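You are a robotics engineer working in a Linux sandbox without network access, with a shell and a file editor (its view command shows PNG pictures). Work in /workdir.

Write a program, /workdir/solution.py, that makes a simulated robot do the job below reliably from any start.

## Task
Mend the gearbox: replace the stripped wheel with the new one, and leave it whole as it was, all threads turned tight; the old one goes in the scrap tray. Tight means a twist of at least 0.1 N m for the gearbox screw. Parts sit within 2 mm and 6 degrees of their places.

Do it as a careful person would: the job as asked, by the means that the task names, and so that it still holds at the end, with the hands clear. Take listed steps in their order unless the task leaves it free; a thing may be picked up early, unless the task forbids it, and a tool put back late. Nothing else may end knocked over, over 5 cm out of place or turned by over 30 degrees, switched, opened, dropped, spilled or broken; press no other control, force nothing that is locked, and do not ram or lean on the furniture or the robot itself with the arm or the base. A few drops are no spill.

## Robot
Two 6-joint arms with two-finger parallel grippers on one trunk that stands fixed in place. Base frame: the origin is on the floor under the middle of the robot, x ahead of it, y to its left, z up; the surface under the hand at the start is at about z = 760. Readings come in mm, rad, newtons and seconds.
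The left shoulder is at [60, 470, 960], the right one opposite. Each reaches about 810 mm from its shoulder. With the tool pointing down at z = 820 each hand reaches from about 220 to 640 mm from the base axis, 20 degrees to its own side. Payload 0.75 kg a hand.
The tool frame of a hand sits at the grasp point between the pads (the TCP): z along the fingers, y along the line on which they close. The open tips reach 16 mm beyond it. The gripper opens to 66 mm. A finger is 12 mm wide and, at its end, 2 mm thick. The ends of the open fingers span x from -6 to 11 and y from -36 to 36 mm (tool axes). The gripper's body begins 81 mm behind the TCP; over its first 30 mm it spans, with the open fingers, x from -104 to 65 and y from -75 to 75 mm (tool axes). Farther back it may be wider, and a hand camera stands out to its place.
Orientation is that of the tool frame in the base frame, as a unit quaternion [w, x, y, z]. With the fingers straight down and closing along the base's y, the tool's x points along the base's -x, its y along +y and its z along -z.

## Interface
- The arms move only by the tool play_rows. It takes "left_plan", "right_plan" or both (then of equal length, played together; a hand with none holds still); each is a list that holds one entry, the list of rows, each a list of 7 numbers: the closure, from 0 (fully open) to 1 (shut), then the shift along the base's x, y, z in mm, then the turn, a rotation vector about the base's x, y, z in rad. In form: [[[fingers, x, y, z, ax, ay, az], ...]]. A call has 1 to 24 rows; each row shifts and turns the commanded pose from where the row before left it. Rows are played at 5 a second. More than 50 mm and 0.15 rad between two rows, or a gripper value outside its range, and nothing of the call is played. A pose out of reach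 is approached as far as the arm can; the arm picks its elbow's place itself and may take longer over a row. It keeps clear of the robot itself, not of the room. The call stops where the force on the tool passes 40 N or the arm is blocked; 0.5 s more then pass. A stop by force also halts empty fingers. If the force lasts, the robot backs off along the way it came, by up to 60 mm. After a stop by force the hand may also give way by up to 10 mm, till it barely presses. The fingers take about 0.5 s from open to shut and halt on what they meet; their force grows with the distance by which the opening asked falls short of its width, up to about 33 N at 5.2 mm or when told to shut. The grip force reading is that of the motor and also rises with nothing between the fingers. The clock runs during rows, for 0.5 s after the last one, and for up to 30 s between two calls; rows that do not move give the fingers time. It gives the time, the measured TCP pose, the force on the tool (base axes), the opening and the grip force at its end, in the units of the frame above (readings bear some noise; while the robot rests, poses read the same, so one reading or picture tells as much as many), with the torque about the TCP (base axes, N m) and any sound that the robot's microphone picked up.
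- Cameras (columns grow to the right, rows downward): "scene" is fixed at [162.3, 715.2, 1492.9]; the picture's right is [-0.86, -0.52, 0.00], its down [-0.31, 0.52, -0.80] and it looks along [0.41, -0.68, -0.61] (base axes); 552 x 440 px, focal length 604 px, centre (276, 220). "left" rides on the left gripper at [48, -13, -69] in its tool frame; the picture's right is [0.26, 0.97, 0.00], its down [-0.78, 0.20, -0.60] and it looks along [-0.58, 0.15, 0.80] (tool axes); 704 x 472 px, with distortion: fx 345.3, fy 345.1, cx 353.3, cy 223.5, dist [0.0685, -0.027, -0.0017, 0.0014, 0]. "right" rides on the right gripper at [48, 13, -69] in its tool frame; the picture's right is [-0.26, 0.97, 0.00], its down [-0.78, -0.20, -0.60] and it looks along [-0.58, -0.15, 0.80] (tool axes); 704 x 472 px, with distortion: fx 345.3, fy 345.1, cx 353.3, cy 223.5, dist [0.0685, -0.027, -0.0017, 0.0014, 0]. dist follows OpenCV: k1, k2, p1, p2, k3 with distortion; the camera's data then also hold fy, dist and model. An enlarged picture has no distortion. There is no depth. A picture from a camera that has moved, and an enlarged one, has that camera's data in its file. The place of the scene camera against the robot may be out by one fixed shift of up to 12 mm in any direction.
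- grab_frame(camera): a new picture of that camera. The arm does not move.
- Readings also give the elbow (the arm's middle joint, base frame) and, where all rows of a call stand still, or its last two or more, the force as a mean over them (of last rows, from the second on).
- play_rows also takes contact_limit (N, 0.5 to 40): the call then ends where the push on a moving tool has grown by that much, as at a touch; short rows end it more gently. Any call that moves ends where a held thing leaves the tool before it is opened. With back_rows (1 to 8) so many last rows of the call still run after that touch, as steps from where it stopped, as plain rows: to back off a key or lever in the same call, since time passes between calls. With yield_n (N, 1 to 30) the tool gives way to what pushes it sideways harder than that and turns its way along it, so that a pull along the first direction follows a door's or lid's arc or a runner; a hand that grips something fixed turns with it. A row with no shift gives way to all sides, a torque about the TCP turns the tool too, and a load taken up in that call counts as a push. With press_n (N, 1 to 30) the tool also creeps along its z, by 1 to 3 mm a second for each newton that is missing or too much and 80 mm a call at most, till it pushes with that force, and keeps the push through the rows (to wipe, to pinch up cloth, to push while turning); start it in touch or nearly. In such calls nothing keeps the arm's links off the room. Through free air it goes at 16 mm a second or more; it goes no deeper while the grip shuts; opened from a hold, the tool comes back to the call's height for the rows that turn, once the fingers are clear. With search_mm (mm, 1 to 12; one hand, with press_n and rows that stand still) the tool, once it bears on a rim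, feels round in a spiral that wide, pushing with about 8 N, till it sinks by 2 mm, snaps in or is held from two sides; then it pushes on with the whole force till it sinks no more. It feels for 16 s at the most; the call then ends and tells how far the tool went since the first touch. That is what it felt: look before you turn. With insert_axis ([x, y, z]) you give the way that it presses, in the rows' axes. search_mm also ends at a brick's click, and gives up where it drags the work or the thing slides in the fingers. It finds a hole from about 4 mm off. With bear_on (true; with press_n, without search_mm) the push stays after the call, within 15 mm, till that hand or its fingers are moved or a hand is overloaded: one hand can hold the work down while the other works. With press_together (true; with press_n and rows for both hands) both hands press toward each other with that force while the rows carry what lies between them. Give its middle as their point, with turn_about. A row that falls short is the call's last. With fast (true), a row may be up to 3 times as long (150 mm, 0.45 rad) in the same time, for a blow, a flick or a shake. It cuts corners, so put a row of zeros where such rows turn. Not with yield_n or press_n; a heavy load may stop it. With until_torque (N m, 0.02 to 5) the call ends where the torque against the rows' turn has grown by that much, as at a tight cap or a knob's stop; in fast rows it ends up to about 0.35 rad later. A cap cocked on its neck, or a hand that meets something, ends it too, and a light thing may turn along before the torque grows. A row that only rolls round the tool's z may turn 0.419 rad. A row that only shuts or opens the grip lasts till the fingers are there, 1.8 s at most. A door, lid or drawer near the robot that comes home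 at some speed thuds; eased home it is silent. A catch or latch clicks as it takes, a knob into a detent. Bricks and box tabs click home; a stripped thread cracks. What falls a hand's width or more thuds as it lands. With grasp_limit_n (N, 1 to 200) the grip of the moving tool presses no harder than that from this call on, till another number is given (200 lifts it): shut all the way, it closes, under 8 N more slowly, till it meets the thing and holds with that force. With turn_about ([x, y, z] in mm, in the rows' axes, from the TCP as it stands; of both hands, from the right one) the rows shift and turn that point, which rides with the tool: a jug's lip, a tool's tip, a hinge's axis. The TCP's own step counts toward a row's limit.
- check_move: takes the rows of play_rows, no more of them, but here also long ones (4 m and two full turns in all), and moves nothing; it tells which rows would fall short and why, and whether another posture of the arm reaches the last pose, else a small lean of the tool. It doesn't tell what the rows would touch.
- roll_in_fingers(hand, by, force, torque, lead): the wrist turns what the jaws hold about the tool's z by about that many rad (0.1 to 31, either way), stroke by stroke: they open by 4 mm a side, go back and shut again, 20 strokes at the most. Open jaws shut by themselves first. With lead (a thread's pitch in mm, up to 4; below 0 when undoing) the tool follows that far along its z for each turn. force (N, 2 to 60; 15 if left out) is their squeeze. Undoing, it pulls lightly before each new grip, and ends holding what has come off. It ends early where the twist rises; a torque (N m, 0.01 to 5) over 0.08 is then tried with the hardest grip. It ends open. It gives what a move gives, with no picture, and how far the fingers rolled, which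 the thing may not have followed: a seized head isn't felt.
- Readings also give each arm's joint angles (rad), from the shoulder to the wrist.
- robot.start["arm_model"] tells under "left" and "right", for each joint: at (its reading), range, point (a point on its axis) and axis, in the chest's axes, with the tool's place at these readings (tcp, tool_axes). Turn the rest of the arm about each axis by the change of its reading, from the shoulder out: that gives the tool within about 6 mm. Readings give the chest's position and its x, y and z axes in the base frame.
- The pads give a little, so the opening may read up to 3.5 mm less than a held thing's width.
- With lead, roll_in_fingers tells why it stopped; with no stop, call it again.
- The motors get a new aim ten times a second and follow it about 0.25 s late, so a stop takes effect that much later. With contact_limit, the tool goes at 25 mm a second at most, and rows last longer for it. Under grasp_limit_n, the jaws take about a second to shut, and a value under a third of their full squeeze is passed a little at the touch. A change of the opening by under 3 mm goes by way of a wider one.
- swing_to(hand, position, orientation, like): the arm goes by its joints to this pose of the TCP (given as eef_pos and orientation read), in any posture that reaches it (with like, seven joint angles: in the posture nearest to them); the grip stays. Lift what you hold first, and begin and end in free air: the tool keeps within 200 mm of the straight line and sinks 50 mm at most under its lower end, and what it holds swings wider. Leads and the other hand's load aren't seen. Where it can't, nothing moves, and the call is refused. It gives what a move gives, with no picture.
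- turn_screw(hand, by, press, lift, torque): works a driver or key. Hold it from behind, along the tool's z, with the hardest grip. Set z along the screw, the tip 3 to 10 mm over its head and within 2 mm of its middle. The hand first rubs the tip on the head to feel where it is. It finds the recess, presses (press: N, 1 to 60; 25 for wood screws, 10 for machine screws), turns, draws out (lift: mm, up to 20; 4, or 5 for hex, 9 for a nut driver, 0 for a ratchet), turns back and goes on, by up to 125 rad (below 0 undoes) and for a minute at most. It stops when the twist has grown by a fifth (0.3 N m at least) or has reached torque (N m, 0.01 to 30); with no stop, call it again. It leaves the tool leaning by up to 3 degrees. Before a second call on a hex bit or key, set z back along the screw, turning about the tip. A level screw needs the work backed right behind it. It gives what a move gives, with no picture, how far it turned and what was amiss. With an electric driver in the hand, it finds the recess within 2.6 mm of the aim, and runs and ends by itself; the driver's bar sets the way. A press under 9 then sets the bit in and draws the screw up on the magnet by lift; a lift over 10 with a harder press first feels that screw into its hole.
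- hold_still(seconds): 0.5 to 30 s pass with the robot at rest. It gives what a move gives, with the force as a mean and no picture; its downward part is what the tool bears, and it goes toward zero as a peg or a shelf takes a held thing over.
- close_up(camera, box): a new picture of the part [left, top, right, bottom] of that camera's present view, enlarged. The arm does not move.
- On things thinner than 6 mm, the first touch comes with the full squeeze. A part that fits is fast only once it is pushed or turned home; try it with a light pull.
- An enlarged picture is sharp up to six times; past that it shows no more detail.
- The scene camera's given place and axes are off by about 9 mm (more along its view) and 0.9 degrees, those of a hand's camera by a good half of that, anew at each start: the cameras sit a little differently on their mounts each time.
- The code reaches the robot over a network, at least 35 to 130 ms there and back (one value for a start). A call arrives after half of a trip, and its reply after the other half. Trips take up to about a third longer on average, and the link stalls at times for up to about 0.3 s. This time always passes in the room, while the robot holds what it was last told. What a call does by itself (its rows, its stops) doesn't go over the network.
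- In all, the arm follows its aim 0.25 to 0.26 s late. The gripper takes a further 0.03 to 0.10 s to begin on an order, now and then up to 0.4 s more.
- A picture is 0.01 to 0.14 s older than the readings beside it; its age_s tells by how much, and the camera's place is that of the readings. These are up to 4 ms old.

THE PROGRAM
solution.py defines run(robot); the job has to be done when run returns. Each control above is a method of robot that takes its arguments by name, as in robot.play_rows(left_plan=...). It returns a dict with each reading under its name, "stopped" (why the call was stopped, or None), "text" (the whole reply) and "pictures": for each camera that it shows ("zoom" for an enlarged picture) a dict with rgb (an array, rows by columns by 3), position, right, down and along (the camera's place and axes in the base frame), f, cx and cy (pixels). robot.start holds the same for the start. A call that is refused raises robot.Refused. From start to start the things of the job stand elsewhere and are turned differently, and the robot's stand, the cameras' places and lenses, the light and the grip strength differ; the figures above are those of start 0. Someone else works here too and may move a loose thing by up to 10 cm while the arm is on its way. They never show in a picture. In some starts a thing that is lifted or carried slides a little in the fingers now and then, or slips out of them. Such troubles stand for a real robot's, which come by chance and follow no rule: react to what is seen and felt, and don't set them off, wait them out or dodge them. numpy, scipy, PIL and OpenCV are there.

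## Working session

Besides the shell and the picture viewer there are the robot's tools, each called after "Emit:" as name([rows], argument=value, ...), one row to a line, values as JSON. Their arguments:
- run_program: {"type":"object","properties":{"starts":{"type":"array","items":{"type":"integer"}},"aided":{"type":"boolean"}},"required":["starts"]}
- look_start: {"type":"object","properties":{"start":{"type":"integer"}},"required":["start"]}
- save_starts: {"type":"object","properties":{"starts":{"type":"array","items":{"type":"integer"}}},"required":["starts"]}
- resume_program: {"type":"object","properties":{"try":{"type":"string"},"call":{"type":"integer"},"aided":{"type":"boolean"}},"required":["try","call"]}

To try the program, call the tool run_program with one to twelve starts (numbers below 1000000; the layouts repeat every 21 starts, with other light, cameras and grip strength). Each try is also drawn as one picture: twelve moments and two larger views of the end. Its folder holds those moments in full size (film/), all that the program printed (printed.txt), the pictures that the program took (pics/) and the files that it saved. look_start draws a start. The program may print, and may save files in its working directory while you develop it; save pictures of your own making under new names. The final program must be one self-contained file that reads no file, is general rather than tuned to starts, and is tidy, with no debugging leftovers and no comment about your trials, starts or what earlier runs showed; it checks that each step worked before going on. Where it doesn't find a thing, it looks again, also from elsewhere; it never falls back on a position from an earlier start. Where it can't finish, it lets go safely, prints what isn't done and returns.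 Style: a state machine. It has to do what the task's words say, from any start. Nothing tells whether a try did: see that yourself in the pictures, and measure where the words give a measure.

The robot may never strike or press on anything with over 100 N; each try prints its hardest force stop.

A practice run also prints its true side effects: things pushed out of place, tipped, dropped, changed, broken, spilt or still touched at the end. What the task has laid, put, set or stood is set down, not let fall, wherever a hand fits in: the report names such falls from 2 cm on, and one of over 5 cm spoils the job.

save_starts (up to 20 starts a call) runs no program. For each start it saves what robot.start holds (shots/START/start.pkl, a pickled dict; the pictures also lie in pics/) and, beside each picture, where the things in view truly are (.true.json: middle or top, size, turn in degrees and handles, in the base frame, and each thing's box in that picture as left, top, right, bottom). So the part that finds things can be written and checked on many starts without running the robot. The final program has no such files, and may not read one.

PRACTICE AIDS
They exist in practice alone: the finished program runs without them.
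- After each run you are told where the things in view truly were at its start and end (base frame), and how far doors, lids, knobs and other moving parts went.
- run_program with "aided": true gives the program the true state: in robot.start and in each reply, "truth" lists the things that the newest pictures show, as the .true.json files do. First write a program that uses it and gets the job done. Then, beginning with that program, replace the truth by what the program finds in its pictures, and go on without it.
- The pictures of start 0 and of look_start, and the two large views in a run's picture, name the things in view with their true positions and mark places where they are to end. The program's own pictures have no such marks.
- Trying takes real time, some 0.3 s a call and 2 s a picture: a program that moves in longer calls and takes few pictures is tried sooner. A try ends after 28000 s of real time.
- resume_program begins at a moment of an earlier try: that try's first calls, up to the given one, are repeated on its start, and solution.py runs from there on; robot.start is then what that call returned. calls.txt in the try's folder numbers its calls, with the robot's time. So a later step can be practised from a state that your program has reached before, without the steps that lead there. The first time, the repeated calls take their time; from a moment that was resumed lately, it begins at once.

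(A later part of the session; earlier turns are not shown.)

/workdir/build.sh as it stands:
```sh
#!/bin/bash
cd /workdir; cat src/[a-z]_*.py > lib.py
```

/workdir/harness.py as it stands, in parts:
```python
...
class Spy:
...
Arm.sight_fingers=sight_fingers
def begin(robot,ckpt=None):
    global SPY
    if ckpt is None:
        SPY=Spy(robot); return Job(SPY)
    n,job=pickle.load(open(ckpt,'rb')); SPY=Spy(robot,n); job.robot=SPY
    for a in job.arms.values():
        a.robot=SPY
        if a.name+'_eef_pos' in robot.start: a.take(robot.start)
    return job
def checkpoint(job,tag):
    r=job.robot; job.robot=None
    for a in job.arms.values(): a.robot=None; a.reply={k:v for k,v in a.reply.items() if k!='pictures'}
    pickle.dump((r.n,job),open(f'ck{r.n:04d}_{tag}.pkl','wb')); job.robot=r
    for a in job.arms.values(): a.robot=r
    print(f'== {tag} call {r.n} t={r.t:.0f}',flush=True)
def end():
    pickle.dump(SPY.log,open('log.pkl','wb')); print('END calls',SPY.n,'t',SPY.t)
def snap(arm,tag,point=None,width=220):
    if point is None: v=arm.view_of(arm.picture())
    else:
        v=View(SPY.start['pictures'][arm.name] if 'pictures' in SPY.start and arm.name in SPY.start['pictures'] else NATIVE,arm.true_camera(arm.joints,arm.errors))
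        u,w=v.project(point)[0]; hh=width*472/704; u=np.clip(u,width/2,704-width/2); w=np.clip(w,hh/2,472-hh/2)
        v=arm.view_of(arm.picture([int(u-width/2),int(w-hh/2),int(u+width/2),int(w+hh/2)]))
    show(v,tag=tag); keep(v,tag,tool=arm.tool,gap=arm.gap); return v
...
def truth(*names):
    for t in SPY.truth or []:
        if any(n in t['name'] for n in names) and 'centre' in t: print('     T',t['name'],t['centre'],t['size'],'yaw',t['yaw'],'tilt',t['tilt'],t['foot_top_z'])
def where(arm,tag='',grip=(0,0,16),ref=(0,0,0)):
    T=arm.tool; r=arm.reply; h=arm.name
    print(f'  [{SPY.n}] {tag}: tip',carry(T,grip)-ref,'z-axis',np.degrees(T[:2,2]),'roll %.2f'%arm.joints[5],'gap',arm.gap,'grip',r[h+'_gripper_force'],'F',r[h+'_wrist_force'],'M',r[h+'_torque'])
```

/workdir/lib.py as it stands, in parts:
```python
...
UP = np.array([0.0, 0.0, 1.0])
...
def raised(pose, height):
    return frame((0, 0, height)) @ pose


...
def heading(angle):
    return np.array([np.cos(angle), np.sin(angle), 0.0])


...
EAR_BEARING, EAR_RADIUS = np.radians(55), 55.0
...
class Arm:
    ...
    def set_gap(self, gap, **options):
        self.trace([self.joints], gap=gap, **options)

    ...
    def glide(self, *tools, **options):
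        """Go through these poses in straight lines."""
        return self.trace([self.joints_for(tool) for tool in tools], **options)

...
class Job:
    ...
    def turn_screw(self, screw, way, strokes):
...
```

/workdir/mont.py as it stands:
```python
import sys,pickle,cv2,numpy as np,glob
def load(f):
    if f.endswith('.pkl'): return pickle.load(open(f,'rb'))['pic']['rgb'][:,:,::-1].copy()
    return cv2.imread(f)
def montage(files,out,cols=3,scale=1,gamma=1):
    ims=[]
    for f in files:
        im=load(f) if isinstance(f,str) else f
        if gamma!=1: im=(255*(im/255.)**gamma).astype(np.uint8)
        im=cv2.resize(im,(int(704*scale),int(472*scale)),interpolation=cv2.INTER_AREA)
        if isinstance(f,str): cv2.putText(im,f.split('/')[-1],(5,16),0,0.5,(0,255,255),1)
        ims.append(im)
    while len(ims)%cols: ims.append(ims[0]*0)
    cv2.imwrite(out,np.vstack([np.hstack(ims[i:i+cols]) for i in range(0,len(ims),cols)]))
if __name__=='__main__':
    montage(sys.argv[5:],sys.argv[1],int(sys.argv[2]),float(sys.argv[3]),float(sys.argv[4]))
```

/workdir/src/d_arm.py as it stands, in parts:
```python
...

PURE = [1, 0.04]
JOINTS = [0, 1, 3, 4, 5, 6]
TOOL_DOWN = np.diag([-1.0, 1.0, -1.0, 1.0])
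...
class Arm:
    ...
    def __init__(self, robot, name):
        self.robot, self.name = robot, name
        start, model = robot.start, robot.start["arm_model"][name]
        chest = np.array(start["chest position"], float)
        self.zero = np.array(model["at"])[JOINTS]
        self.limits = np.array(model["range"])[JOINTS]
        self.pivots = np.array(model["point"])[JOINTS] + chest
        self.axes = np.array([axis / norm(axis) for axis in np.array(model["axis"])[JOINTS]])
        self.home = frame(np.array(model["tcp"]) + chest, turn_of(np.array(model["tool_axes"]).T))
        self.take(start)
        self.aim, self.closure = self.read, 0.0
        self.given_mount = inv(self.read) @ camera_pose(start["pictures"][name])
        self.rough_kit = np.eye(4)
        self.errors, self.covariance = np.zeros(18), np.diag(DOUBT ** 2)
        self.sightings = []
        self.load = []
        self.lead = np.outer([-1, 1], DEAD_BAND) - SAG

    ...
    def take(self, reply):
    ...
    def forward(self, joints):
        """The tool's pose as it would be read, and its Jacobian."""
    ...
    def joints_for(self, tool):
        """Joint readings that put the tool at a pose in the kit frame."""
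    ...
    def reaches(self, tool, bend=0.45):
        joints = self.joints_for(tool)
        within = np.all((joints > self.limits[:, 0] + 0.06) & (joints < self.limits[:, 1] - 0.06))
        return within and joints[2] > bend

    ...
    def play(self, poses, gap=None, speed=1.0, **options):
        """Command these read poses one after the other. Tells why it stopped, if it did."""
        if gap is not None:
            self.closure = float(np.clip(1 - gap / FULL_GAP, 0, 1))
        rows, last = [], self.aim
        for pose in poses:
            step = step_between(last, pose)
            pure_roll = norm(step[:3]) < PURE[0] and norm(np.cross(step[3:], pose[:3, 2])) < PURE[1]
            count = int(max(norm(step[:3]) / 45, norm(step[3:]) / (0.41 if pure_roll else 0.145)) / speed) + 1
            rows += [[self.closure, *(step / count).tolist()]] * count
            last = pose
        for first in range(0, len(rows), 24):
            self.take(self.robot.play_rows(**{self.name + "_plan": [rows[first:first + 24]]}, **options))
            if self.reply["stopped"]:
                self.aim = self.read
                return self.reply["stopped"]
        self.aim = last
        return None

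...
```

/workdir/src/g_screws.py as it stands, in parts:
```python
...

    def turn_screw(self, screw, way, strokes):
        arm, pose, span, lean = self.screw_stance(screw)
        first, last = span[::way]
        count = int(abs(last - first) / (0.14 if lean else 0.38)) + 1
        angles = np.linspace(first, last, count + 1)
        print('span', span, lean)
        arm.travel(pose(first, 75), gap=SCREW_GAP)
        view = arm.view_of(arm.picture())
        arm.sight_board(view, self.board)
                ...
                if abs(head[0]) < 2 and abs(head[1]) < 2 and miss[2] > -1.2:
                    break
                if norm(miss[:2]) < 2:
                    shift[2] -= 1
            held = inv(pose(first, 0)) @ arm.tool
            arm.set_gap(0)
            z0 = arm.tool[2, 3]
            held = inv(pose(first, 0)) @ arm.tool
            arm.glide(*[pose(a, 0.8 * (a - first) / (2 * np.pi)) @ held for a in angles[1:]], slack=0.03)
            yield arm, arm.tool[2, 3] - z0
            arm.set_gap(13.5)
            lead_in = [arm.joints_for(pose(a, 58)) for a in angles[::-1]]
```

```bash
cd /workdir; cat runs/013_start0/printed.txt | cut -c1-260; python3 mont.py v/m.png 4 0.6 0.8 runs/013_start0/v00*_s*.jpg
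```

```text
  [0] board right True n=230 share=1.00 dev=1.8 tip-innov [-17.54  21.03   7.1 ] resid [-0.01  0.05 -0.  ]
  [0] board left True n=244 share=0.98 dev=1.3 tip-innov [-2.86 13.63 -0.81] resid [-0.02  0.04 -0.03]
  [1] swing_to: 
  [2] swing_to: 
  [4] board right True n=173 share=0.97 dev=1.7 tip-innov [ 4.64 -9.32  0.25] resid [ 0.04 -0.04  0.03]
  [6] board right True n=182 share=0.97 dev=1.3 tip-innov [-2.14  1.29  0.3 ] resid [-0.03  0.07  0.18]
  [9] board right True n=117 share=0.94 dev=1.4 tip-innov [-0.3  -1.2   0.18] resid [-0.02 -0.25  0.15]
  [11] board right True n=139 share=0.99 dev=0.7 tip-innov [ 0.2   0.1  -0.03] resid [ 0.07  0.03 -0.04]
  fingers right True mount before [-3.53 -0.73 -6.02] [0.65 1.28 0.8 ] after [-3.26  1.86 -9.58] [ 0.89 -2.03  4.6 ] off [ -3.5   -0.17   4.93 -28.36   4.33 -27.42]
  [15] board left True n=151 share=1.00 dev=2.3 tip-innov [-6.61 -6.29 -0.03] resid [-0.04 -0.05 -0.01]
  [17] board left True n=184 share=1.00 dev=1.7 tip-innov [7.76 1.16 0.54] resid [0.09 0.08 0.18]
  [20] board left True n=91 share=1.00 dev=0.5 tip-innov [-0.16  0.13  0.17] resid [-0.02  0.08  0.12]
  [22] board left True n=128 share=1.00 dev=0.9 tip-innov [-0.64  0.08 -0.46] resid [-0.26 -0.02 -0.28]
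  fingers left True mount before [-3.61 -0.9  -0.82] [ -1.06 -14.62 -11.73] after [-3.52 -1.44 -0.31] [ -0.69 -15.55  -9.48] off [  6.6   -1.16   1.57   6.97 -21.18  45.47]
== located call 24 t=65
span (np.float64(-2.9), np.float64(2.9)) 0.0
  [27] board right True n=32 share=0.97 dev=0.5 tip-innov [-0.26  0.05  0.19] resid [-0.11  0.08  0.16]
   land [ 0.39 -0.28  0.84] [-0.12  0.5  -0.83] [0. 0. 0.] [2.8, 2.8, 9.7]
  [31] stroke 0 dz 0.72: tip [-2.39 -3.03 44.31] z-axis [-0.28 -0.42] roll -2.86 gap 9.5 grip 32.9 F [2.7, 4.7, 3.8] M [0.08, -0.01, -0.12]
     T gearbox screw [435.0, 35.0, 812.0] [11.0, 11.0, 15.0] yaw -89.0 tilt 0 [804.0, 819.0]
     T gearbox screw [373.0, -56.0, 812.0] [11.0, 11.0, 15.0] yaw -119.0 tilt 0 [805.0, 820.0]
   land [-0.23 -0.24  0.81] [-0.39 -0.09 -0.81] [-0.04  0.17  0.  ] [2.7, 1.9, 9.2]
  [37] stroke 1 dz 0.57: tip [-1.01 -0.93 44.21] z-axis [-0.28  0.06] roll -2.87 gap 9.7 grip 33.1 F [1.7, 2.3, 1.4] M [0.03, -0.01, -0.11]
     T gearbox screw [436.0, 35.0, 812.0] [11.0, 11.0, 15.0] yaw -90.0 tilt 0 [804.0, 819.0]
     T gearbox screw [373.0, -55.0, 813.0] [11.0, 11.0, 15.0] yaw -149.0 tilt 0 [806.0, 821.0]
   land [-0.69  0.3   0.77] [-0.01 -0.74 -0.77] [-0.18  0.14  0.  ] [2.4, 2.0, 11.4]
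  [43] stroke 2 dz 0.54: tip [-1.74 -0.81 43.94] z-axis [-0.15 -0.35] roll -2.87 gap 9.3 grip 32.8 F [4.8, 5.4, 5.3] M [-0.24, -0.01, -0.06]
     T gearbox screw [436.0, 35.0, 812.0] [11.0, 11.0, 15.0] yaw -90.0 tilt 0 [804.0, 819.0]
     T gearbox screw [373.0, -55.0, 814.0] [11.0, 11.0, 15.0] yaw -178.0 tilt 0 [807.0, 822.0]
   land [-0.24  0.72  0.95] [ 0.51 -0.47 -0.95] [-0.18 -0.12  0.  ] [2.7, 1.4, 9.1]
  [49] stroke 3 dz 0.64: tip [-2.3  -1.55 44.33] z-axis [ 0.05 -0.11] roll -2.86 gap 9.6 grip 33.1 F [1.9, 3.7, 2.4] M [0.04, -0.15, -0.07]
     T gearbox screw [436.0, 35.0, 812.0] [11.0, 11.0, 15.0] yaw -90.0 tilt 0 [804.0, 819.0]
     T gearbox screw [373.0, -55.0, 815.0] [11.0, 11.0, 15.0] yaw 150.0 tilt 0 [808.0, 823.0]
   land [0.04 1.53 0.98] [ 1.38 -0.49 -0.97] [-0.   -0.28  0.  ] [1.4, 1.6, 10.5]
  [56] stroke 4 dz 0.84: tip [-2.25 -1.32 44.55] z-axis [-0.03  0.52] roll -2.88 gap 9.8 grip 33.3 F [5.1, 7.1, 3.8] M [-0.18, -0.02, -0.07]
     T gearbox screw [436.0, 35.0, 812.0] [11.0, 11.0, 15.0] yaw -90.0 tilt 0 [804.0, 819.0]
     T gearbox screw [373.0, -55.0, 816.0] [11.0, 11.0, 15.0] yaw 115.0 tilt 0 [809.0, 824.0]
   land [-0.27  1.2   0.78] [ 0.93 -0.68 -0.78] [ 0.48 -0.45  0.  ] [1.5, 0.5, 9.0]
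  [63] stroke 5 dz 0.93: tip [-2.95 -2.27 44.35] z-axis [-0.15  0.23] roll -2.87 gap 9.7 grip 33.5 F [5.7, 6.2, 3.8] M [-0.25, -0.05, -0.09]
     T gearbox screw [435.0, 35.0, 812.0] [11.0, 11.0, 15.0] yaw -90.0 tilt 0 [804.0, 819.0]
     T gearbox screw [372.0, -56.0, 817.0] [11.0, 11.0, 15.0] yaw 67.0 tilt 0 [809.0, 824.0]
   land [0.49 0.68 0.75] [ 0.79  0.28 -0.74] [ 0.81 -0.69  0.  ] [1.0, -0.1, 10.3]
  [70] stroke 6 dz 0.39: tip [-2.07 -1.37 43.8 ] z-axis [0.26 0.63] roll -2.88 gap 9.7 grip 33.4 F [3.9, 6.1, 1.5] M [-0.01, -0.1, -0.07]
     T gearbox screw [435.0, 35.0, 812.0] [11.0, 11.0, 15.0] yaw -90.0 tilt 0 [804.0, 819.0]
     T gearbox screw [373.0, -55.0, 817.0] [11.0, 11.0, 15.0] yaw 35.0 tilt 0 [810.0, 825.0]
   land [-0.18  0.75  0.72] [ 0.59 -0.34 -0.71] [ 1.08 -0.59  0.  ] [-1.0, -1.8, 7.5]
  [77] stroke 7 dz 0.25: tip [-3.38 -2.3  43.66] z-axis [0.16 0.69] roll -2.87 gap 9.7 grip 33.0 F [3.9, 5.3, -1.3] M [-0.15, -0.02, -0.19]
     T gearbox screw [436.0, 35.0, 812.0] [11.0, 11.0, 15.0] yaw -90.0 tilt 0 [804.0, 819.0]
     T gearbox screw [373.0, -55.0, 818.0] [11.0, 11.0, 15.0] yaw 18.0 tilt 0 [810.0, 825.0]
   land [0.15 1.55 0.69] [ 1.36 -0.32 -0.69] [ 1.29 -0.71  0.  ] [0.5, 2.8, 10.3]
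  [84] stroke 8 dz -0.06: tip [-2.82 -1.59 43.38] z-axis [0.26 0.66] roll -2.88 gap 9.7 grip 33.4 F [6.6, 8.8, 3.7] M [-0.15, 0.07, -0.12]
     T gearbox screw [436.0, 35.0, 812.0] [11.0, 11.0, 15.0] yaw -90.0 tilt 0 [804.0, 819.0]
     T gearbox screw [372.0, -55.0, 818.0] [11.0, 11.0, 15.0] yaw -22.0 tilt 1 [810.0, 825.0]
   land [-0.62  0.89  0.48] [ 0.56 -0.74 -0.47] [ 1.76 -0.82  0.  ] [3.0, 3.4, 11.4]
  [91] stroke 9 dz 0.08: tip [-1.94 -0.98 43.54] z-axis [0.67 0.85] roll -2.86 gap 9.5 grip 32.9 F [5.4, 7.9, -1.4] M [-0.03, -0.1, -0.16]
     T gearbox screw [436.0, 35.0, 812.0] [11.0, 11.0, 15.0] yaw -90.0 tilt 0 [804.0, 819.0]
     T gearbox screw [373.0, -55.0, 817.0] [11.0, 11.0, 15.0] yaw -34.0 tilt 0 [810.0, 825.0]
   land [-0.44  0.12  0.92] [-0.15 -0.35 -0.92] [ 1.96 -1.08  0.  ] [1.7, 0.6, 10.4]
  [98] stroke 10 dz -0.21: tip [-2.65 -1.5  43.35] z-axis [0.37 0.6 ] roll -2.88 gap 9.7 grip 33.1 F [1.7, 1.7, 0.6] M [0.05, -0.11, -0.08]
     T gearbox screw [436.0, 35.0, 812.0] [11.0, 11.0, 15.0] yaw -90.0 tilt 0 [804.0, 819.0]
     T gearbox screw [372.0, -55.0, 818.0] [11.0, 11.0, 15.0] yaw -83.0 tilt 1 [810.0, 825.0]
== turned call 100 t=251
END calls 100 t 251.4
```

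View /workdir/v/m.png

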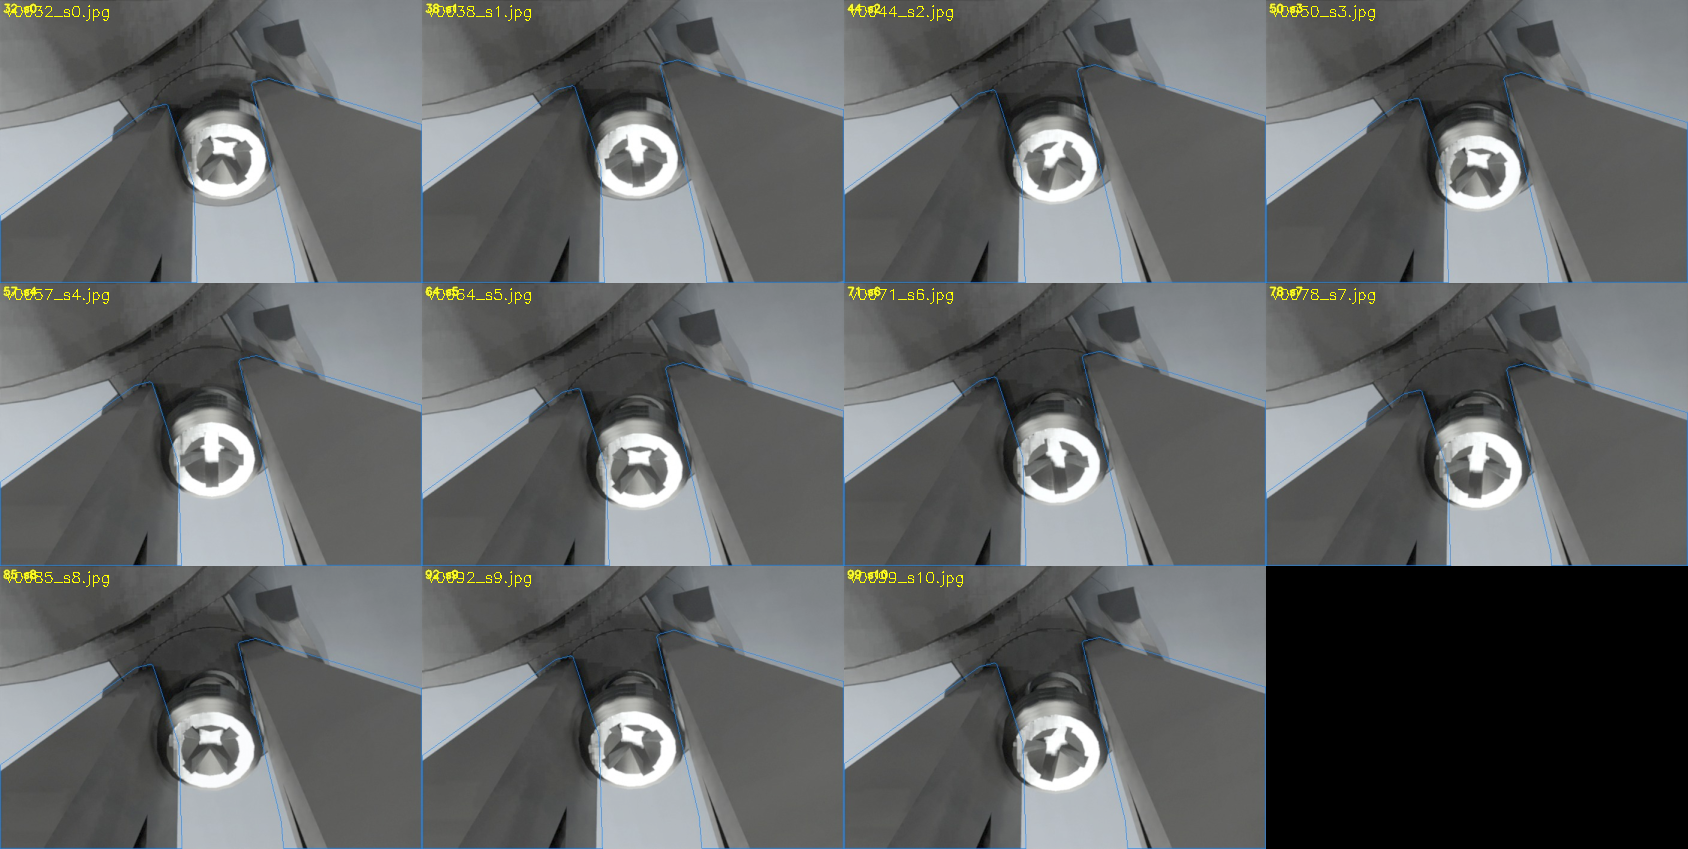

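View /workdir/start0/pics/000_scene.png

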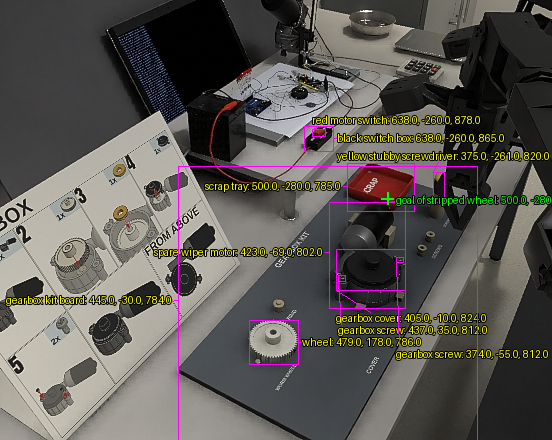

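```bash
cd /workdir; cat > solution.py <<'E'
import sys; sys.path.insert(0,'/workdir')
from harness import *
def run(robot):
    job=begin(robot,'/workdir/runs/013_start0/ck0100_turned.pkl')
    S=-55*heading(EAR_BEARING)
    a=job.arms['right']; a.set_gap(13.5); a.glide(raised(a.tool,18))
    for k,(a,dz) in enumerate(job.turn_screw(S,-1,10)):
        where(a,'stroke %d dz %.2f'%(k,dz),ref=S); snap(a,'s%d'%k,S+UP*45,150); truth('gearbox screw')
    checkpoint(job,'turned')
    end()
E
./build.sh
```

```text
(no output)
```

Emit:
resume_program(try="013_start0", call=100, aided=true)

```text
start 0: the program ran to its end; ended at 462 s after 87 calls; force stops 0; side effects: none; picture: runs/014_start0/film.png
truly, at the start (base frame, mm): wheel middle [479.0, 178.0, 786.0], turned 69.0 degrees; gearbox cover middle [405.0, -10.0, 824.0], turned -125.0 degrees; gearbox screw middle [437.0, 35.0, 812.0], turned -90.0 degrees; gearbox screw middle [374.0, -55.0, 812.0], turned -90.0 degrees; scrap top [500.0, -280.0, 776.0], turned -90.0 degrees; yellow stubby screwdriver middle [375.0, -261.0, 820.0], turned 96.0 degrees; spare wiper motor middle [423.0, -69.0, 802.0], turned -90.0 degrees; gearbox kit board middle [445.0, -30.0, 784.0], turned -90.0 degrees; scrap tray middle [500.0, -280.0, 785.0], turned -90.0 degrees; red motor switch middle [638.0, -260.0, 878.0], turned to 12.0 degrees (shut -12.0, open 12.0); black switch box middle [638.0, -260.0, 865.0], turned -90.0 degrees
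truly, at the end (base frame, mm): wheel middle [479.0, 179.0, 786.0], turned 69.0 degrees; gearbox cover middle [404.0, -10.0, 824.0], turned -125.0 degrees; gearbox screw middle [436.0, 35.0, 812.0], turned -90.0 degrees; gearbox screw middle [373.0, -55.0, 812.0], turned 163.0 degrees; spare wiper motor middle [422.0, -69.0, 802.0], turned -90.0 degrees; gearbox kit board middle [445.0, -30.0, 784.0], turned -90.0 degrees; scrap tray middle [500.0, -280.0, 785.0], turned -90.0 degrees; red battery lead middle [693.0, -100.0, 880.0]; black switch box middle [638.0, -260.0, 865.0], turned -90.0 degrees; red motor switch middle [638.0, -260.0, 878.0], turned to 12.0 degrees (shut -12.0, open 12.0); red crocodile clip middle [759.0, -128.0, 963.0], turned -85.0 degrees; lead battery middle [793.0, -131.0, 908.0], turned -85.0 degrees; black battery lead middle [751.0, -277.0, 895.0]; red supply lead middle [650.0, -400.0, 861.0]
truly, parts that move: red motor switch turns from -12 (shut) to 12 (open) degrees: 12 at the start, 12 to 12 on the way, 12 at the end; yellow pointer turns from 0 (shut) to 140 (open) degrees: 97 at the start, 97 to 97 on the way, 97 at the end
9.0, -0.1] M [0.17, -0.15, 0.14]
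     T gearbox screw [436.0, 35.0, 812.0] [11.0, 11.0, 15.0] yaw -90.0 tilt 0 [804.0, 819.0]
     T gearbox screw [373.0, -55.0, 811.0] [11.0, 11.0, 15.0] yaw 163.0 tilt 0 [804.0, 819.0]
   land [0.24 0.18 0.92] [ 0.17  0.06 -0.93] [ 2.76 -2.97  0.  ] [1.4, 2.9, 7.6]
  [160] STOP play_rows: stopped in row 1 (right hand): the held thing left the tool; the commanded pose is now the measured one
  [160] stroke 7 dz 0.00: tip [-6.    5.56 43.74] z-axis [-1.38 -0.09] roll 2.20 gap 0.0 grip 25.8 F [0.1, -0.1, -0.4] M [0.02, 0.02, -0.14]
     T gearbox screw [434.0, 35.0, 812.0] [11.0, 11.0, 15.0] yaw -89.0 tilt 0 [804.0, 819.0]
     T gearbox screw [372.0, -56.0, 812.0] [11.0, 11.0, 15.0] yaw 164.0 tilt 0 [804.0, 819.0]
   land [-5.43 -3.56 10.19] [ -5.97  -1.15 -10.28] [ 2.82 -2.95  0.  ] [1.9, 1.4, 4.3]
   land [-4.23 -2.68 10.09] [ -4.59  -1.2  -10.14] [ 2.12 -3.35  0.  ] [1.5, 1.6, 3.2]
   land [-3.01 -3.38 10.64] [ -4.1    0.11 -10.71] [ 1.42 -3.77  0.  ] [-0.6, -0.8, 3.5]
   land [-2.06 -3.3  10.06] [ -3.33   0.67 -10.14] [ 0.72 -3.73  0.  ] [-0.8, -1.0, 1.9]
   land [-2.53 -2.25 10.37] [ -2.92  -0.24 -10.42] [ 0.02 -3.49  0.  ] [1.5, 1.0, 4.5]
   land [-1.19 -1.52  9.61] [-1.51 -0.01 -9.64] [-0.68 -3.58  0.  ] [-0.3, -1.0, 3.2]
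  [173] stroke 8 dz 10.69: tip [ 9.44  1.34 72.6 ] z-axis [ 3.38 -1.67] roll 2.94 gap 0.0 grip 26.1 F [-6.7, -10.2, 0.3] M [-0.04, 0.09, 0.07]
     T gearbox screw [436.0, 35.0, 812.0] [11.0, 11.0, 15.0] yaw -90.0 tilt 0 [804.0, 819.0]
     T gearbox screw [373.0, -55.0, 812.0] [11.0, 11.0, 15.0] yaw 163.0 tilt 0 [804.0, 819.0]
   land [-2.38 -0.6  10.72] [ -1.69  -1.44 -10.72] [-1.21 -3.58 -1.  ] [0.7, 1.5, 3.2]
   land [-1.43 -0.72 11.13] [ -1.18  -0.86 -11.14] [-1.8  -4.08 -1.  ] [1.3, 2.1, 2.5]
   land [-0.35 -1.45  9.09] [-0.7   0.56 -9.1 ] [-2.22 -4.38 -2.  ] [1.4, 1.4, 3.3]
   land [-0.87 -0.73  8.39] [-0.78 -0.48 -8.4 ] [-2.46 -4.19 -3.  ] [0.9, 1.2, 3.4]
   land [-0.01 -0.51  7.54] [ 0.03 -0.13 -7.55] [-2.74 -4.35 -4.  ] [2.3, 1.2, 3.6]
   land [-0.82 -0.27  6.44] [-0.53 -0.72 -6.45] [-2.73 -4.4  -5.  ] [1.4, 1.3, 3.3]
  [185] stroke 9 dz 11.93: tip [ 5.61  4.69 72.52] z-axis [ 3.43 -1.71] roll 2.94 gap 0.0 grip 25.5 F [-7.2, -11.7, -0.8] M [0.07, -0.05, 0.08]
     T gearbox screw [436.0, 35.0, 812.0] [11.0, 11.0, 15.0] yaw -90.0 tilt 0 [804.0, 819.0]
     T gearbox screw [373.0, -55.0, 812.0] [11.0, 11.0, 15.0] yaw 163.0 tilt 0 [804.0, 819.0]
== turned call 187 t=462
END calls 187 t 461.8
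```

```bash
cd /workdir; cat runs/014_start0/printed.txt | cut -c1-220 | grep -v '\[43[456]' | head -60; python3 mont.py v/m.png 4 0.6 0.8 runs/014_start0/v0*_s*.jpg
```

```text
span (np.float64(-2.9), np.float64(2.9)) 0.0
  [105] board right True n=40 share=0.78 dev=0.7 tip-innov [ 0.02 -0.12  0.42] resid [ 0.   -0.08  0.32]
   land [-0.29  2.31  0.97] [ 1.28 -1.86 -0.96] [0. 0. 0.] [1.4, 1.3, 12.3]
   land [0.96 1.79 0.88] [ 1.82 -0.77 -0.9 ] [ 0.45 -0.65  0.  ] [-0.7, -0.7, 8.7]
  [112] stroke 0 dz -0.23: tip [-1.61 -2.14 43.46] z-axis [-0.47  0.08] roll 2.91 gap 9.7 grip 33.2 F [6.1, 6.0, 2.1] M [-0.06, 0.04, 0.1]
     T gearbox screw [373.0, -55.0, 817.0] [11.0, 11.0, 15.0] yaw -104.0 tilt 0 [809.0, 824.0]
   land [0.39 1.33 0.9 ] [ 1.17 -0.76 -0.89] [ 1.08 -0.92  0.  ] [-2.8, -5.9, 7.0]
  [119] stroke 1 dz -0.08: tip [-1.39 -1.68 43.49] z-axis [-0.34  0.22] roll 2.92 gap 9.7 grip 32.5 F [7.6, 7.7, 3.0] M [-0.16, 0.12, 0.13]
     T gearbox screw [373.0, -55.0, 816.0] [11.0, 11.0, 15.0] yaw -71.0 tilt 0 [808.0, 823.0]
   land [0.16 2.43 0.95] [ 1.61 -1.76 -0.97] [ 1.49 -1.19  0.  ] [0.2, -0.1, 8.8]
   land [-0.2   0.71  1.04] [ 0.27 -0.6  -1.04] [ 2.06 -1.81  0.  ] [1.9, -1.7, 7.5]
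  [126] stroke 2 dz -0.29: tip [-1.29 -1.6  43.52] z-axis [-0.65  0.17] roll 2.91 gap 9.6 grip 33.1 F [6.1, 6.2, 3.7] M [-0.1, 0.17, 0.08]
     T gearbox screw [373.0, -55.0, 815.0] [11.0, 11.0, 15.0] yaw -39.0 tilt 0 [807.0, 822.0]
   land [-0.12 -0.25  1.  ] [-0.29  0.11 -1.  ] [ 2.15 -2.01  0.  ] [-3.0, -4.5, 6.9]
  [132] stroke 3 dz -0.23: tip [-1.03 -1.59 43.46] z-axis [-0.66 -0.35] roll 2.92 gap 9.3 grip 32.8 F [6.1, 6.7, 3.9] M [-0.12, 0.19, 0.08]
     T gearbox screw [373.0, -55.0, 814.0] [11.0, 11.0, 15.0] yaw -7.0 tilt 0 [806.0, 821.0]
   land [-0.72  1.16  0.91] [ 0.12 -1.26 -0.92] [ 2.05 -1.98  0.  ] [3.2, 1.8, 10.4]
  [138] stroke 4 dz 0.18: tip [-1.05 -1.18 43.78] z-axis [-0.85 -0.07] roll 2.91 gap 9.4 grip 32.9 F [3.5, 2.9, 2.8] M [0.09, -0.05, 0.09]
     T gearbox screw [373.0, -55.0, 813.0] [11.0, 11.0, 15.0] yaw 24.0 tilt 0 [805.0, 821.0]
   land [0.02 1.05 0.86] [ 0.66 -0.75 -0.87] [ 2.09 -2.42  0.  ] [-2.2, -4.3, 7.0]
  [145] stroke 5 dz 0.15: tip [-1.26 -1.71 43.69] z-axis [-0.6  -0.09] roll 2.91 gap 9.4 grip 33.2 F [6.5, 8.2, 4.0] M [-0.12, 0.12, 0.09]
     T gearbox screw [373.0, -55.0, 812.0] [11.0, 11.0, 15.0] yaw 52.0 tilt 0 [805.0, 820.0]
   land [0.44 1.52 0.93] [ 1.25 -0.81 -0.93] [ 2.32 -2.68  0.  ] [1.9, -0.4, 5.6]
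  [153] stroke 6 dz 0.04: tip [ 0.31  2.29 43.6 ] z-axis [-0.15  0.93] roll 2.91 gap 9.3 grip 33.0 F [7.2, 9.0, -0.1] M [0.17, -0.15, 0.14]
     T gearbox screw [373.0, -55.0, 811.0] [11.0, 11.0, 15.0] yaw 163.0 tilt 0 [804.0, 819.0]
   land [0.24 0.18 0.92] [ 0.17  0.06 -0.93] [ 2.76 -2.97  0.  ] [1.4, 2.9, 7.6]
  [160] STOP play_rows: stopped in row 1 (right hand): the held thing left the tool; the commanded pose is now the measured one
  [160] stroke 7 dz 0.00: tip [-6.    5.56 43.74] z-axis [-1.38 -0.09] roll 2.20 gap 0.0 grip 25.8 F [0.1, -0.1, -0.4] M [0.02, 0.02, -0.14]
     T gearbox screw [372.0, -56.0, 812.0] [11.0, 11.0, 15.0] yaw 164.0 tilt 0 [804.0, 819.0]
   land [-5.43 -3.56 10.19] [ -5.97  -1.15 -10.28] [ 2.82 -2.95  0.  ] [1.9, 1.4, 4.3]
   land [-4.23 -2.68 10.09] [ -4.59  -1.2  -10.14] [ 2.12 -3.35  0.  ] [1.5, 1.6, 3.2]
   land [-3.01 -3.38 10.64] [ -4.1    0.11 -10.71] [ 1.42 -3.77  0.  ] [-0.6, -0.8, 3.5]
   land [-2.06 -3.3  10.06] [ -3.33   0.67 -10.14] [ 0.72 -3.73  0.  ] [-0.8, -1.0, 1.9]
   land [-2.53 -2.25 10.37] [ -2.92  -0.24 -10.42] [ 0.02 -3.49  0.  ] [1.5, 1.0, 4.5]
   land [-1.19 -1.52  9.61] [-1.51 -0.01 -9.64] [-0.68 -3.58  0.  ] [-0.3, -1.0, 3.2]
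  [173] stroke 8 dz 10.69: tip [ 9.44  1.34 72.6 ] z-axis [ 3.38 -1.67] roll 2.94 gap 0.0 grip 26.1 F [-6.7, -10.2, 0.3] M [-0.04, 0.09, 0.07]
     T gearbox screw [373.0, -55.0, 812.0] [11.0, 11.0, 15.0] yaw 163.0 tilt 0 [804.0, 819.0]
   land [-2.38 -0.6  10.72] [ -1.69  -1.44 -10.72] [-1.21 -3.58 -1.  ] [0.7, 1.5, 3.2]
   land [-1.43 -0.72 11.13] [ -1.18  -0.86 -11.14] [-1.8  -4.08 -1.  ] [1.3, 2.1, 2.5]
   land [-0.35 -1.45  9.09] [-0.7   0.56 -9.1 ] [-2.22 -4.38 -2.  ] [1.4, 1.4, 3.3]
   land [-0.87 -0.73  8.39] [-0.78 -0.48 -8.4 ] [-2.46 -4.19 -3.  ] [0.9, 1.2, 3.4]
   land [-0.01 -0.51  7.54] [ 0.03 -0.13 -7.55] [-2.74 -4.35 -4.  ] [2.3, 1.2, 3.6]
   land [-0.82 -0.27  6.44] [-0.53 -0.72 -6.45] [-2.73 -4.4  -5.  ] [1.4, 1.3, 3.3]
  [185] stroke 9 dz 11.93: tip [ 5.61  4.69 72.52] z-axis [ 3.43 -1.71] roll 2.94 gap 0.0 grip 25.5 F [-7.2, -11.7, -0.8] M [0.07, -0.05, 0.08]
     T gearbox screw [373.0, -55.0, 812.0] [11.0, 11.0, 15.0] yaw 163.0 tilt 0 [804.0, 819.0]
== turned call 187 t=462
END calls 187 t 461.8
```

View /workdir/v/m.png

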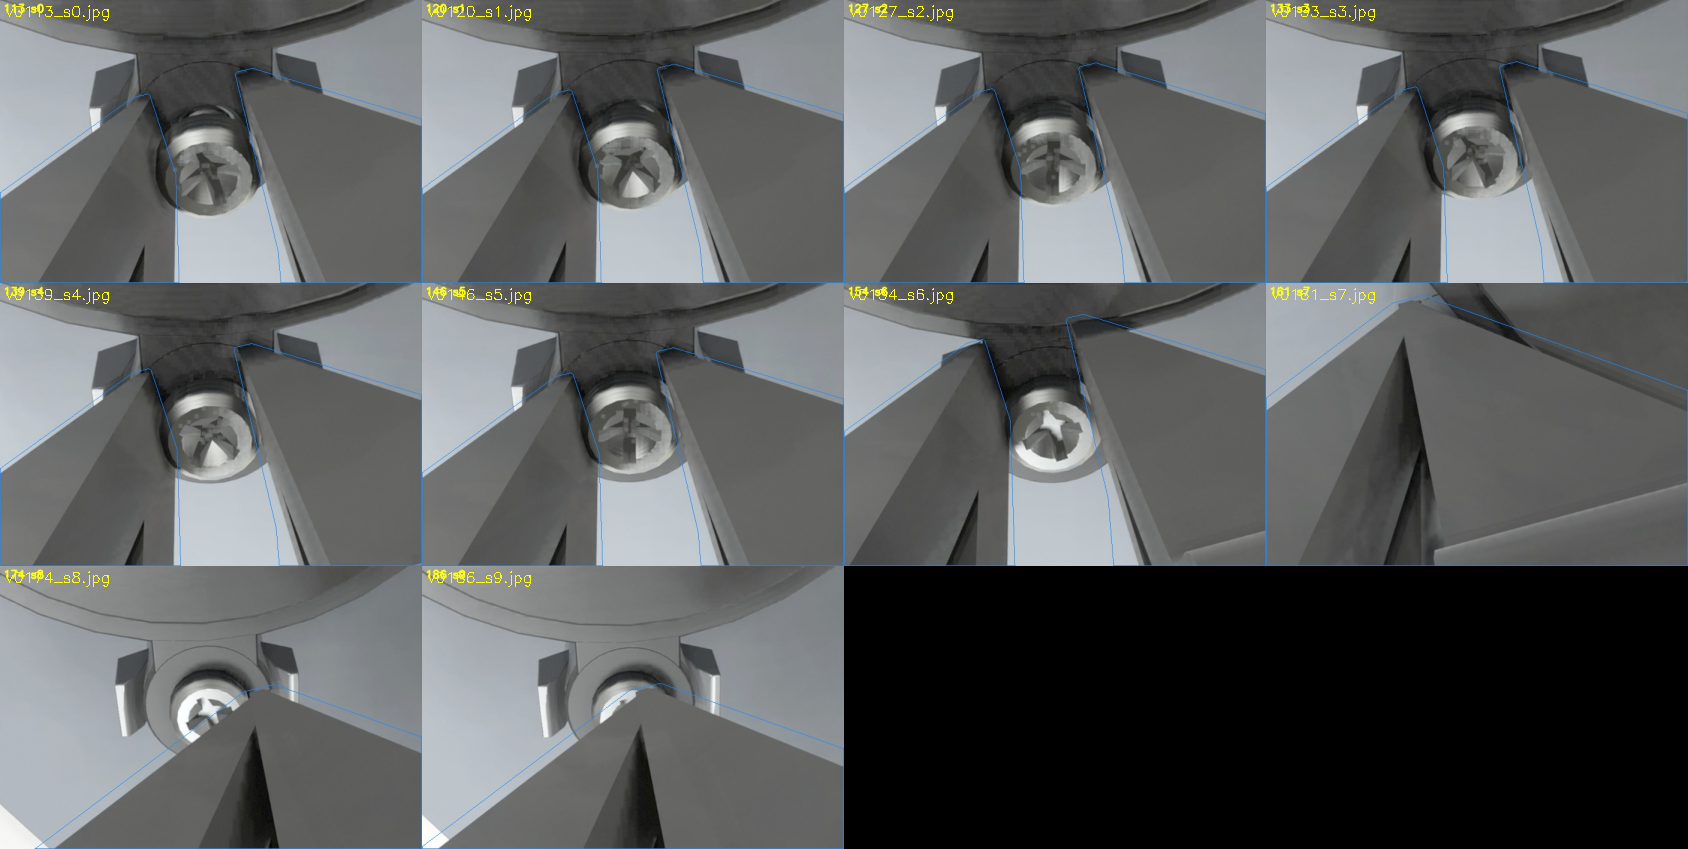

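```bash
cd /workdir; python3 - <<'E'
import re
s=open('harness.py').read()
a=s.index('def begin('); b=s.index('def snap(')
s=s[:a]+'''JOB=None
def _state():
    job=JOB
    if job is None or SPY.n in SPY.states: return
    r=job.robot; job.robot=None; old={}
    for n,a in job.arms.items(): a.robot=None; old[n]=a.reply; a.reply={k:v for k,v in a.reply.items() if k not in('pictures','truth')}
    try: SPY.states[SPY.n]=pickle.dumps(job)
    finally:
        job.robot=r
        for n,a in job.arms.items(): a.robot=r; a.reply=old[n]
def _wrap(name):
    f=getattr(Arm,name)
    def g(s,*a,**k):
        _state(); return f(s,*a,**k)
    setattr(Arm,name,g)
for _n in('play','swing_to','picture'): _wrap(_n)
def begin(robot,run=None,n=None):
    global SPY,JOB
    if run is None:
        SPY=Spy(robot); SPY.states={}; JOB=Job(SPY); return JOB
    if n is None: n,job=pickle.load(open(run,'rb')); states={}
    else:
        states={k:v for k,v in pickle.load(open(f'/workdir/runs/{run}/states.pkl','rb')).items() if k<=n}; job=pickle.loads(states.pop(n))
    SPY=Spy(robot,n); SPY.states=states; job.robot=SPY
    for a in job.arms.values():
        a.robot=SPY
        if a.name+'_eef_pos' in robot.start: a.take(robot.start)
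    JOB=job; return job
def checkpoint(job,tag):
    _state(); print(f'== {tag} call {SPY.n} t={SPY.t:.0f}',flush=True)
def end():
    _state(); pickle.dump(SPY.states,open('states.pkl','wb')); pickle.dump(SPY.log,open('log.pkl','wb')); print('END calls',SPY.n,'t',SPY.t)
def guarded(f):
    def run(robot):
        try: f(robot)
        except Exception: traceback.print_exc(file=sys.stdout)
        finally: end()
    return run
'''+s[b:]
open('harness.py','w').write(s)
s=open('src/d_arm.py').read()
s=s.replace('''                self.aim = self.read
                return''','''                self.aim, self.in_step = self.forward(self.joints + self.lead.mean(axis=0))[0], False
                return''')
s=s.replace("PURE = [1, 0.04]\n","").replace("PURE[0]","1").replace("PURE[1]","0.04")
s=s.replace("self.aim, self.closure = self.read, 0.0","self.aim, self.in_step, self.closure = self.read, False, 0.0")
s=s.replace('''        joints = self.joints_for(tool)
        self.aim = self.forward(joints)[0]
        x, y''','''        joints = self.joints_for(tool) + self.lead.mean(axis=0)
        self.aim, self.in_step = self.forward(joints)[0], True
        x, y''')
open('src/d_arm.py','w').write(s)
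s=open('src/g_screws.py').read()
s=s.replace("def turn_screw(self, screw, way, strokes):","def turn_screw(self, screw, way, strokes, **options):").replace("slack=0.03)","slack=0.03, **options)")
open('src/g_screws.py','w').write(s)
E
cat > solution.py <<'E'
import sys; sys.path.insert(0,'/workdir')
from harness import *
@guarded
def run(robot):
    job=begin(robot,'/workdir/runs/013_start0/ck0100_turned.pkl')
    S=-55*heading(EAR_BEARING)
    a=job.arms['right']; a.set_gap(13.5); a.glide(raised(a.tool,18))
    for k,(a,dz) in enumerate(job.turn_screw(S,-1,8,until_torque=0.12)):
        where(a,'stroke %d dz %.2f'%(k,dz),ref=S); 
        if a.reply['stopped']:
            print(a.reply['text'])
            snap(a,'s%d'%k,S+UP*45,150); truth('gearbox screw')
            break
E
./build.sh
```

```text
(no output)
```

Emit:
resume_program(try="013_start0", call=100, aided=true)

```text
start 0: the program ran to its end; ended at 421 s after 55 calls; force stops 0; side effects: gb screw1 is still touched; picture: runs/015_start0/film.png
truly, at the start (base frame, mm): wheel middle [479.0, 178.0, 786.0], turned 69.0 degrees; gearbox cover middle [405.0, -10.0, 824.0], turned -125.0 degrees; gearbox screw middle [437.0, 35.0, 812.0], turned -90.0 degrees; gearbox screw middle [374.0, -55.0, 812.0], turned -90.0 degrees; scrap top [500.0, -280.0, 776.0], turned -90.0 degrees; yellow stubby screwdriver middle [375.0, -261.0, 820.0], turned 96.0 degrees; spare wiper motor middle [423.0, -69.0, 802.0], turned -90.0 degrees; gearbox kit board middle [445.0, -30.0, 784.0], turned -90.0 degrees; scrap tray middle [500.0, -280.0, 785.0], turned -90.0 degrees; red motor switch middle [638.0, -260.0, 878.0], turned to 12.0 degrees (shut -12.0, open 12.0); black switch box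 middle [638.0, -260.0, 865.0], turned -90.0 degrees
truly, at the end (base frame, mm): wheel middle [479.0, 179.0, 786.0], turned 69.0 degrees; gearbox cover middle [404.0, -10.0, 824.0], turned -125.0 degrees; gearbox screw middle [373.0, -56.0, 812.0], turned -153.0 degrees; spare wiper motor middle [422.0, -70.0, 802.0], turned -90.0 degrees; gearbox kit board middle [445.0, -30.0, 784.0], turned -90.0 degrees; scrap tray middle [500.0, -280.0, 785.0], turned -90.0 degrees; red battery lead middle [693.0, -100.0, 880.0]; black switch box middle [638.0, -260.0, 865.0], turned -90.0 degrees; red motor switch middle [638.0, -260.0, 878.0], turned to 12.0 degrees (shut -12.0, open 12.0); red crocodile clip middle [759.0, -128.0, 963.0], turned -85.0 degrees; lead battery middle [793.0, -131.0, 908.0], turned -85.0 degrees; black battery lead middle [751.0, -277.0, 895.0]; red supply lead middle [650.0, -400.0, 861.0]
truly, parts that move: red motor switch turns from -12 (shut) to 12 (open) degrees: 12 at the start, 12 to 12 on the way, 12 at the end
span (np.float64(-2.9), np.float64(2.9)) 0.0
  [105] board right True n=40 share=0.80 dev=0.8 tip-innov [ 0.04 -0.22  0.42] resid [ 0.01 -0.16  0.3 ]
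   land [0.35 2.11 1.1 ] [ 1.69 -1.24 -1.08] [0. 0. 0.] [-1.1, -1.5, 11.2]
   land [0.41 1.05 1.14] [ 1.03 -0.42 -1.13] [ 0.59 -0.43  0.  ] [1.3, 1.7, 9.7]
  [110] play_rows: 
  [111] play_rows: 
  [112] play_rows: 
  [112] stroke 0 dz -0.22: tip [-1.22 -1.75 43.44] z-axis [0.11 1.03] roll 2.90 gap 9.6 grip 33.3 F [9.1, 11.5, -1.3] M [-0.16, -0.01, 0.2]
   land [1.05 2.03 0.98] [ 2.16 -0.8  -0.96] [ 0.95 -0.58  0.  ] [-0.8, -0.8, 9.1]
   land [0.16 1.24 1.06] [ 0.93 -0.72 -1.05] [ 1.65 -0.86  0.  ] [0.6, -1.9, 10.9]
  [118] play_rows: 
  [119] play_rows: 
  [119] stroke 1 dz 0.05: tip [-1.39 -2.11 43.65] z-axis [-0.3   0.47] roll 2.91 gap 9.7 grip 33.3 F [2.2, 2.7, 2.5] M [-0.06, -0.05, 0.15]
   land [0.02 0.43 0.91] [ 0.29 -0.22 -0.9 ] [ 1.98 -1.11  0.  ] [3.4, 2.1, 9.1]
  [124] play_rows: 
  [124] stroke 2 dz -0.15: tip [-1.51 -2.26 43.46] z-axis [-0.5   0.43] roll 2.90 gap 9.8 grip 32.5 F [4.7, 6.5, 3.1] M [-0.06, -0.09, 0.18]
   land [0.45 0.55 1.05] [ 0.67 -0.01 -1.05] [ 2.08 -1.19  0.  ] [-1.3, -3.0, 7.8]
  [129] play_rows: 
  [130] play_rows: 
  [130] stroke 3 dz -0.08: tip [-1.29 -1.87 43.61] z-axis [-0.39  0.8 ] roll 2.90 gap 9.3 grip 33.2 F [6.5, 6.3, -3.2] M [0.14, -0.07, 0.11]
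   land [0.84 0.94 1.02] [ 1.19 -0.07 -1.02] [ 2.31 -1.19  0.  ] [3.2, 1.4, 8.7]
  [135] play_rows: 
  [136] play_rows: 
  [136] stroke 4 dz 0.12: tip [-1.77 -2.53 43.63] z-axis [-0.64  0.47] roll 2.90 gap 9.7 grip 32.6 F [6.5, 8.6, 1.9] M [-0.11, 0.0, 0.12]
   land [0.17 1.32 0.87] [ 0.84 -0.84 -0.89] [ 2.73 -1.22  0.  ] [2.0, 0.0, 6.5]
  [141] play_rows: 
  [142] play_rows: 
  [142] stroke 5 dz 0.06: tip [-1.13 -1.12 43.73] z-axis [-0.67  0.17] roll 2.90 gap 9.6 grip 33.0 F [8.3, 8.6, 2.1] M [-0.05, -0.11, 0.14]
   land [-0.22  0.37  1.18] [-0.06 -0.35 -1.19] [ 3.02 -1.51  0.  ] [3.7, 3.3, 10.3]
  [147] play_rows: 
  [148] play_rows: 
  [148] stroke 6 dz 0.44: tip [-0.29  5.06 44.59] z-axis [-0.26  0.95] roll 2.90 gap 3.0 grip 32.8 F [11.9, 16.4, -0.3] M [-0.09, -0.16, -0.11]
   land [-0.61  0.28  1.02] [-0.41 -0.46 -1.02] [ 3.   -1.63  0.  ] [3.9, 4.0, 9.7]
  [153] play_rows: 
  [154] play_rows: 
  [154] stroke 7 dz 0.59: tip [ 0.58  3.19 44.54] z-axis [-0.8   0.88] roll 2.88 gap 8.2 grip 33.4 F [10.0, 12.9, 1.2] M [-0.2, -0.13, 0.22]
END calls 155 t 421.2
```

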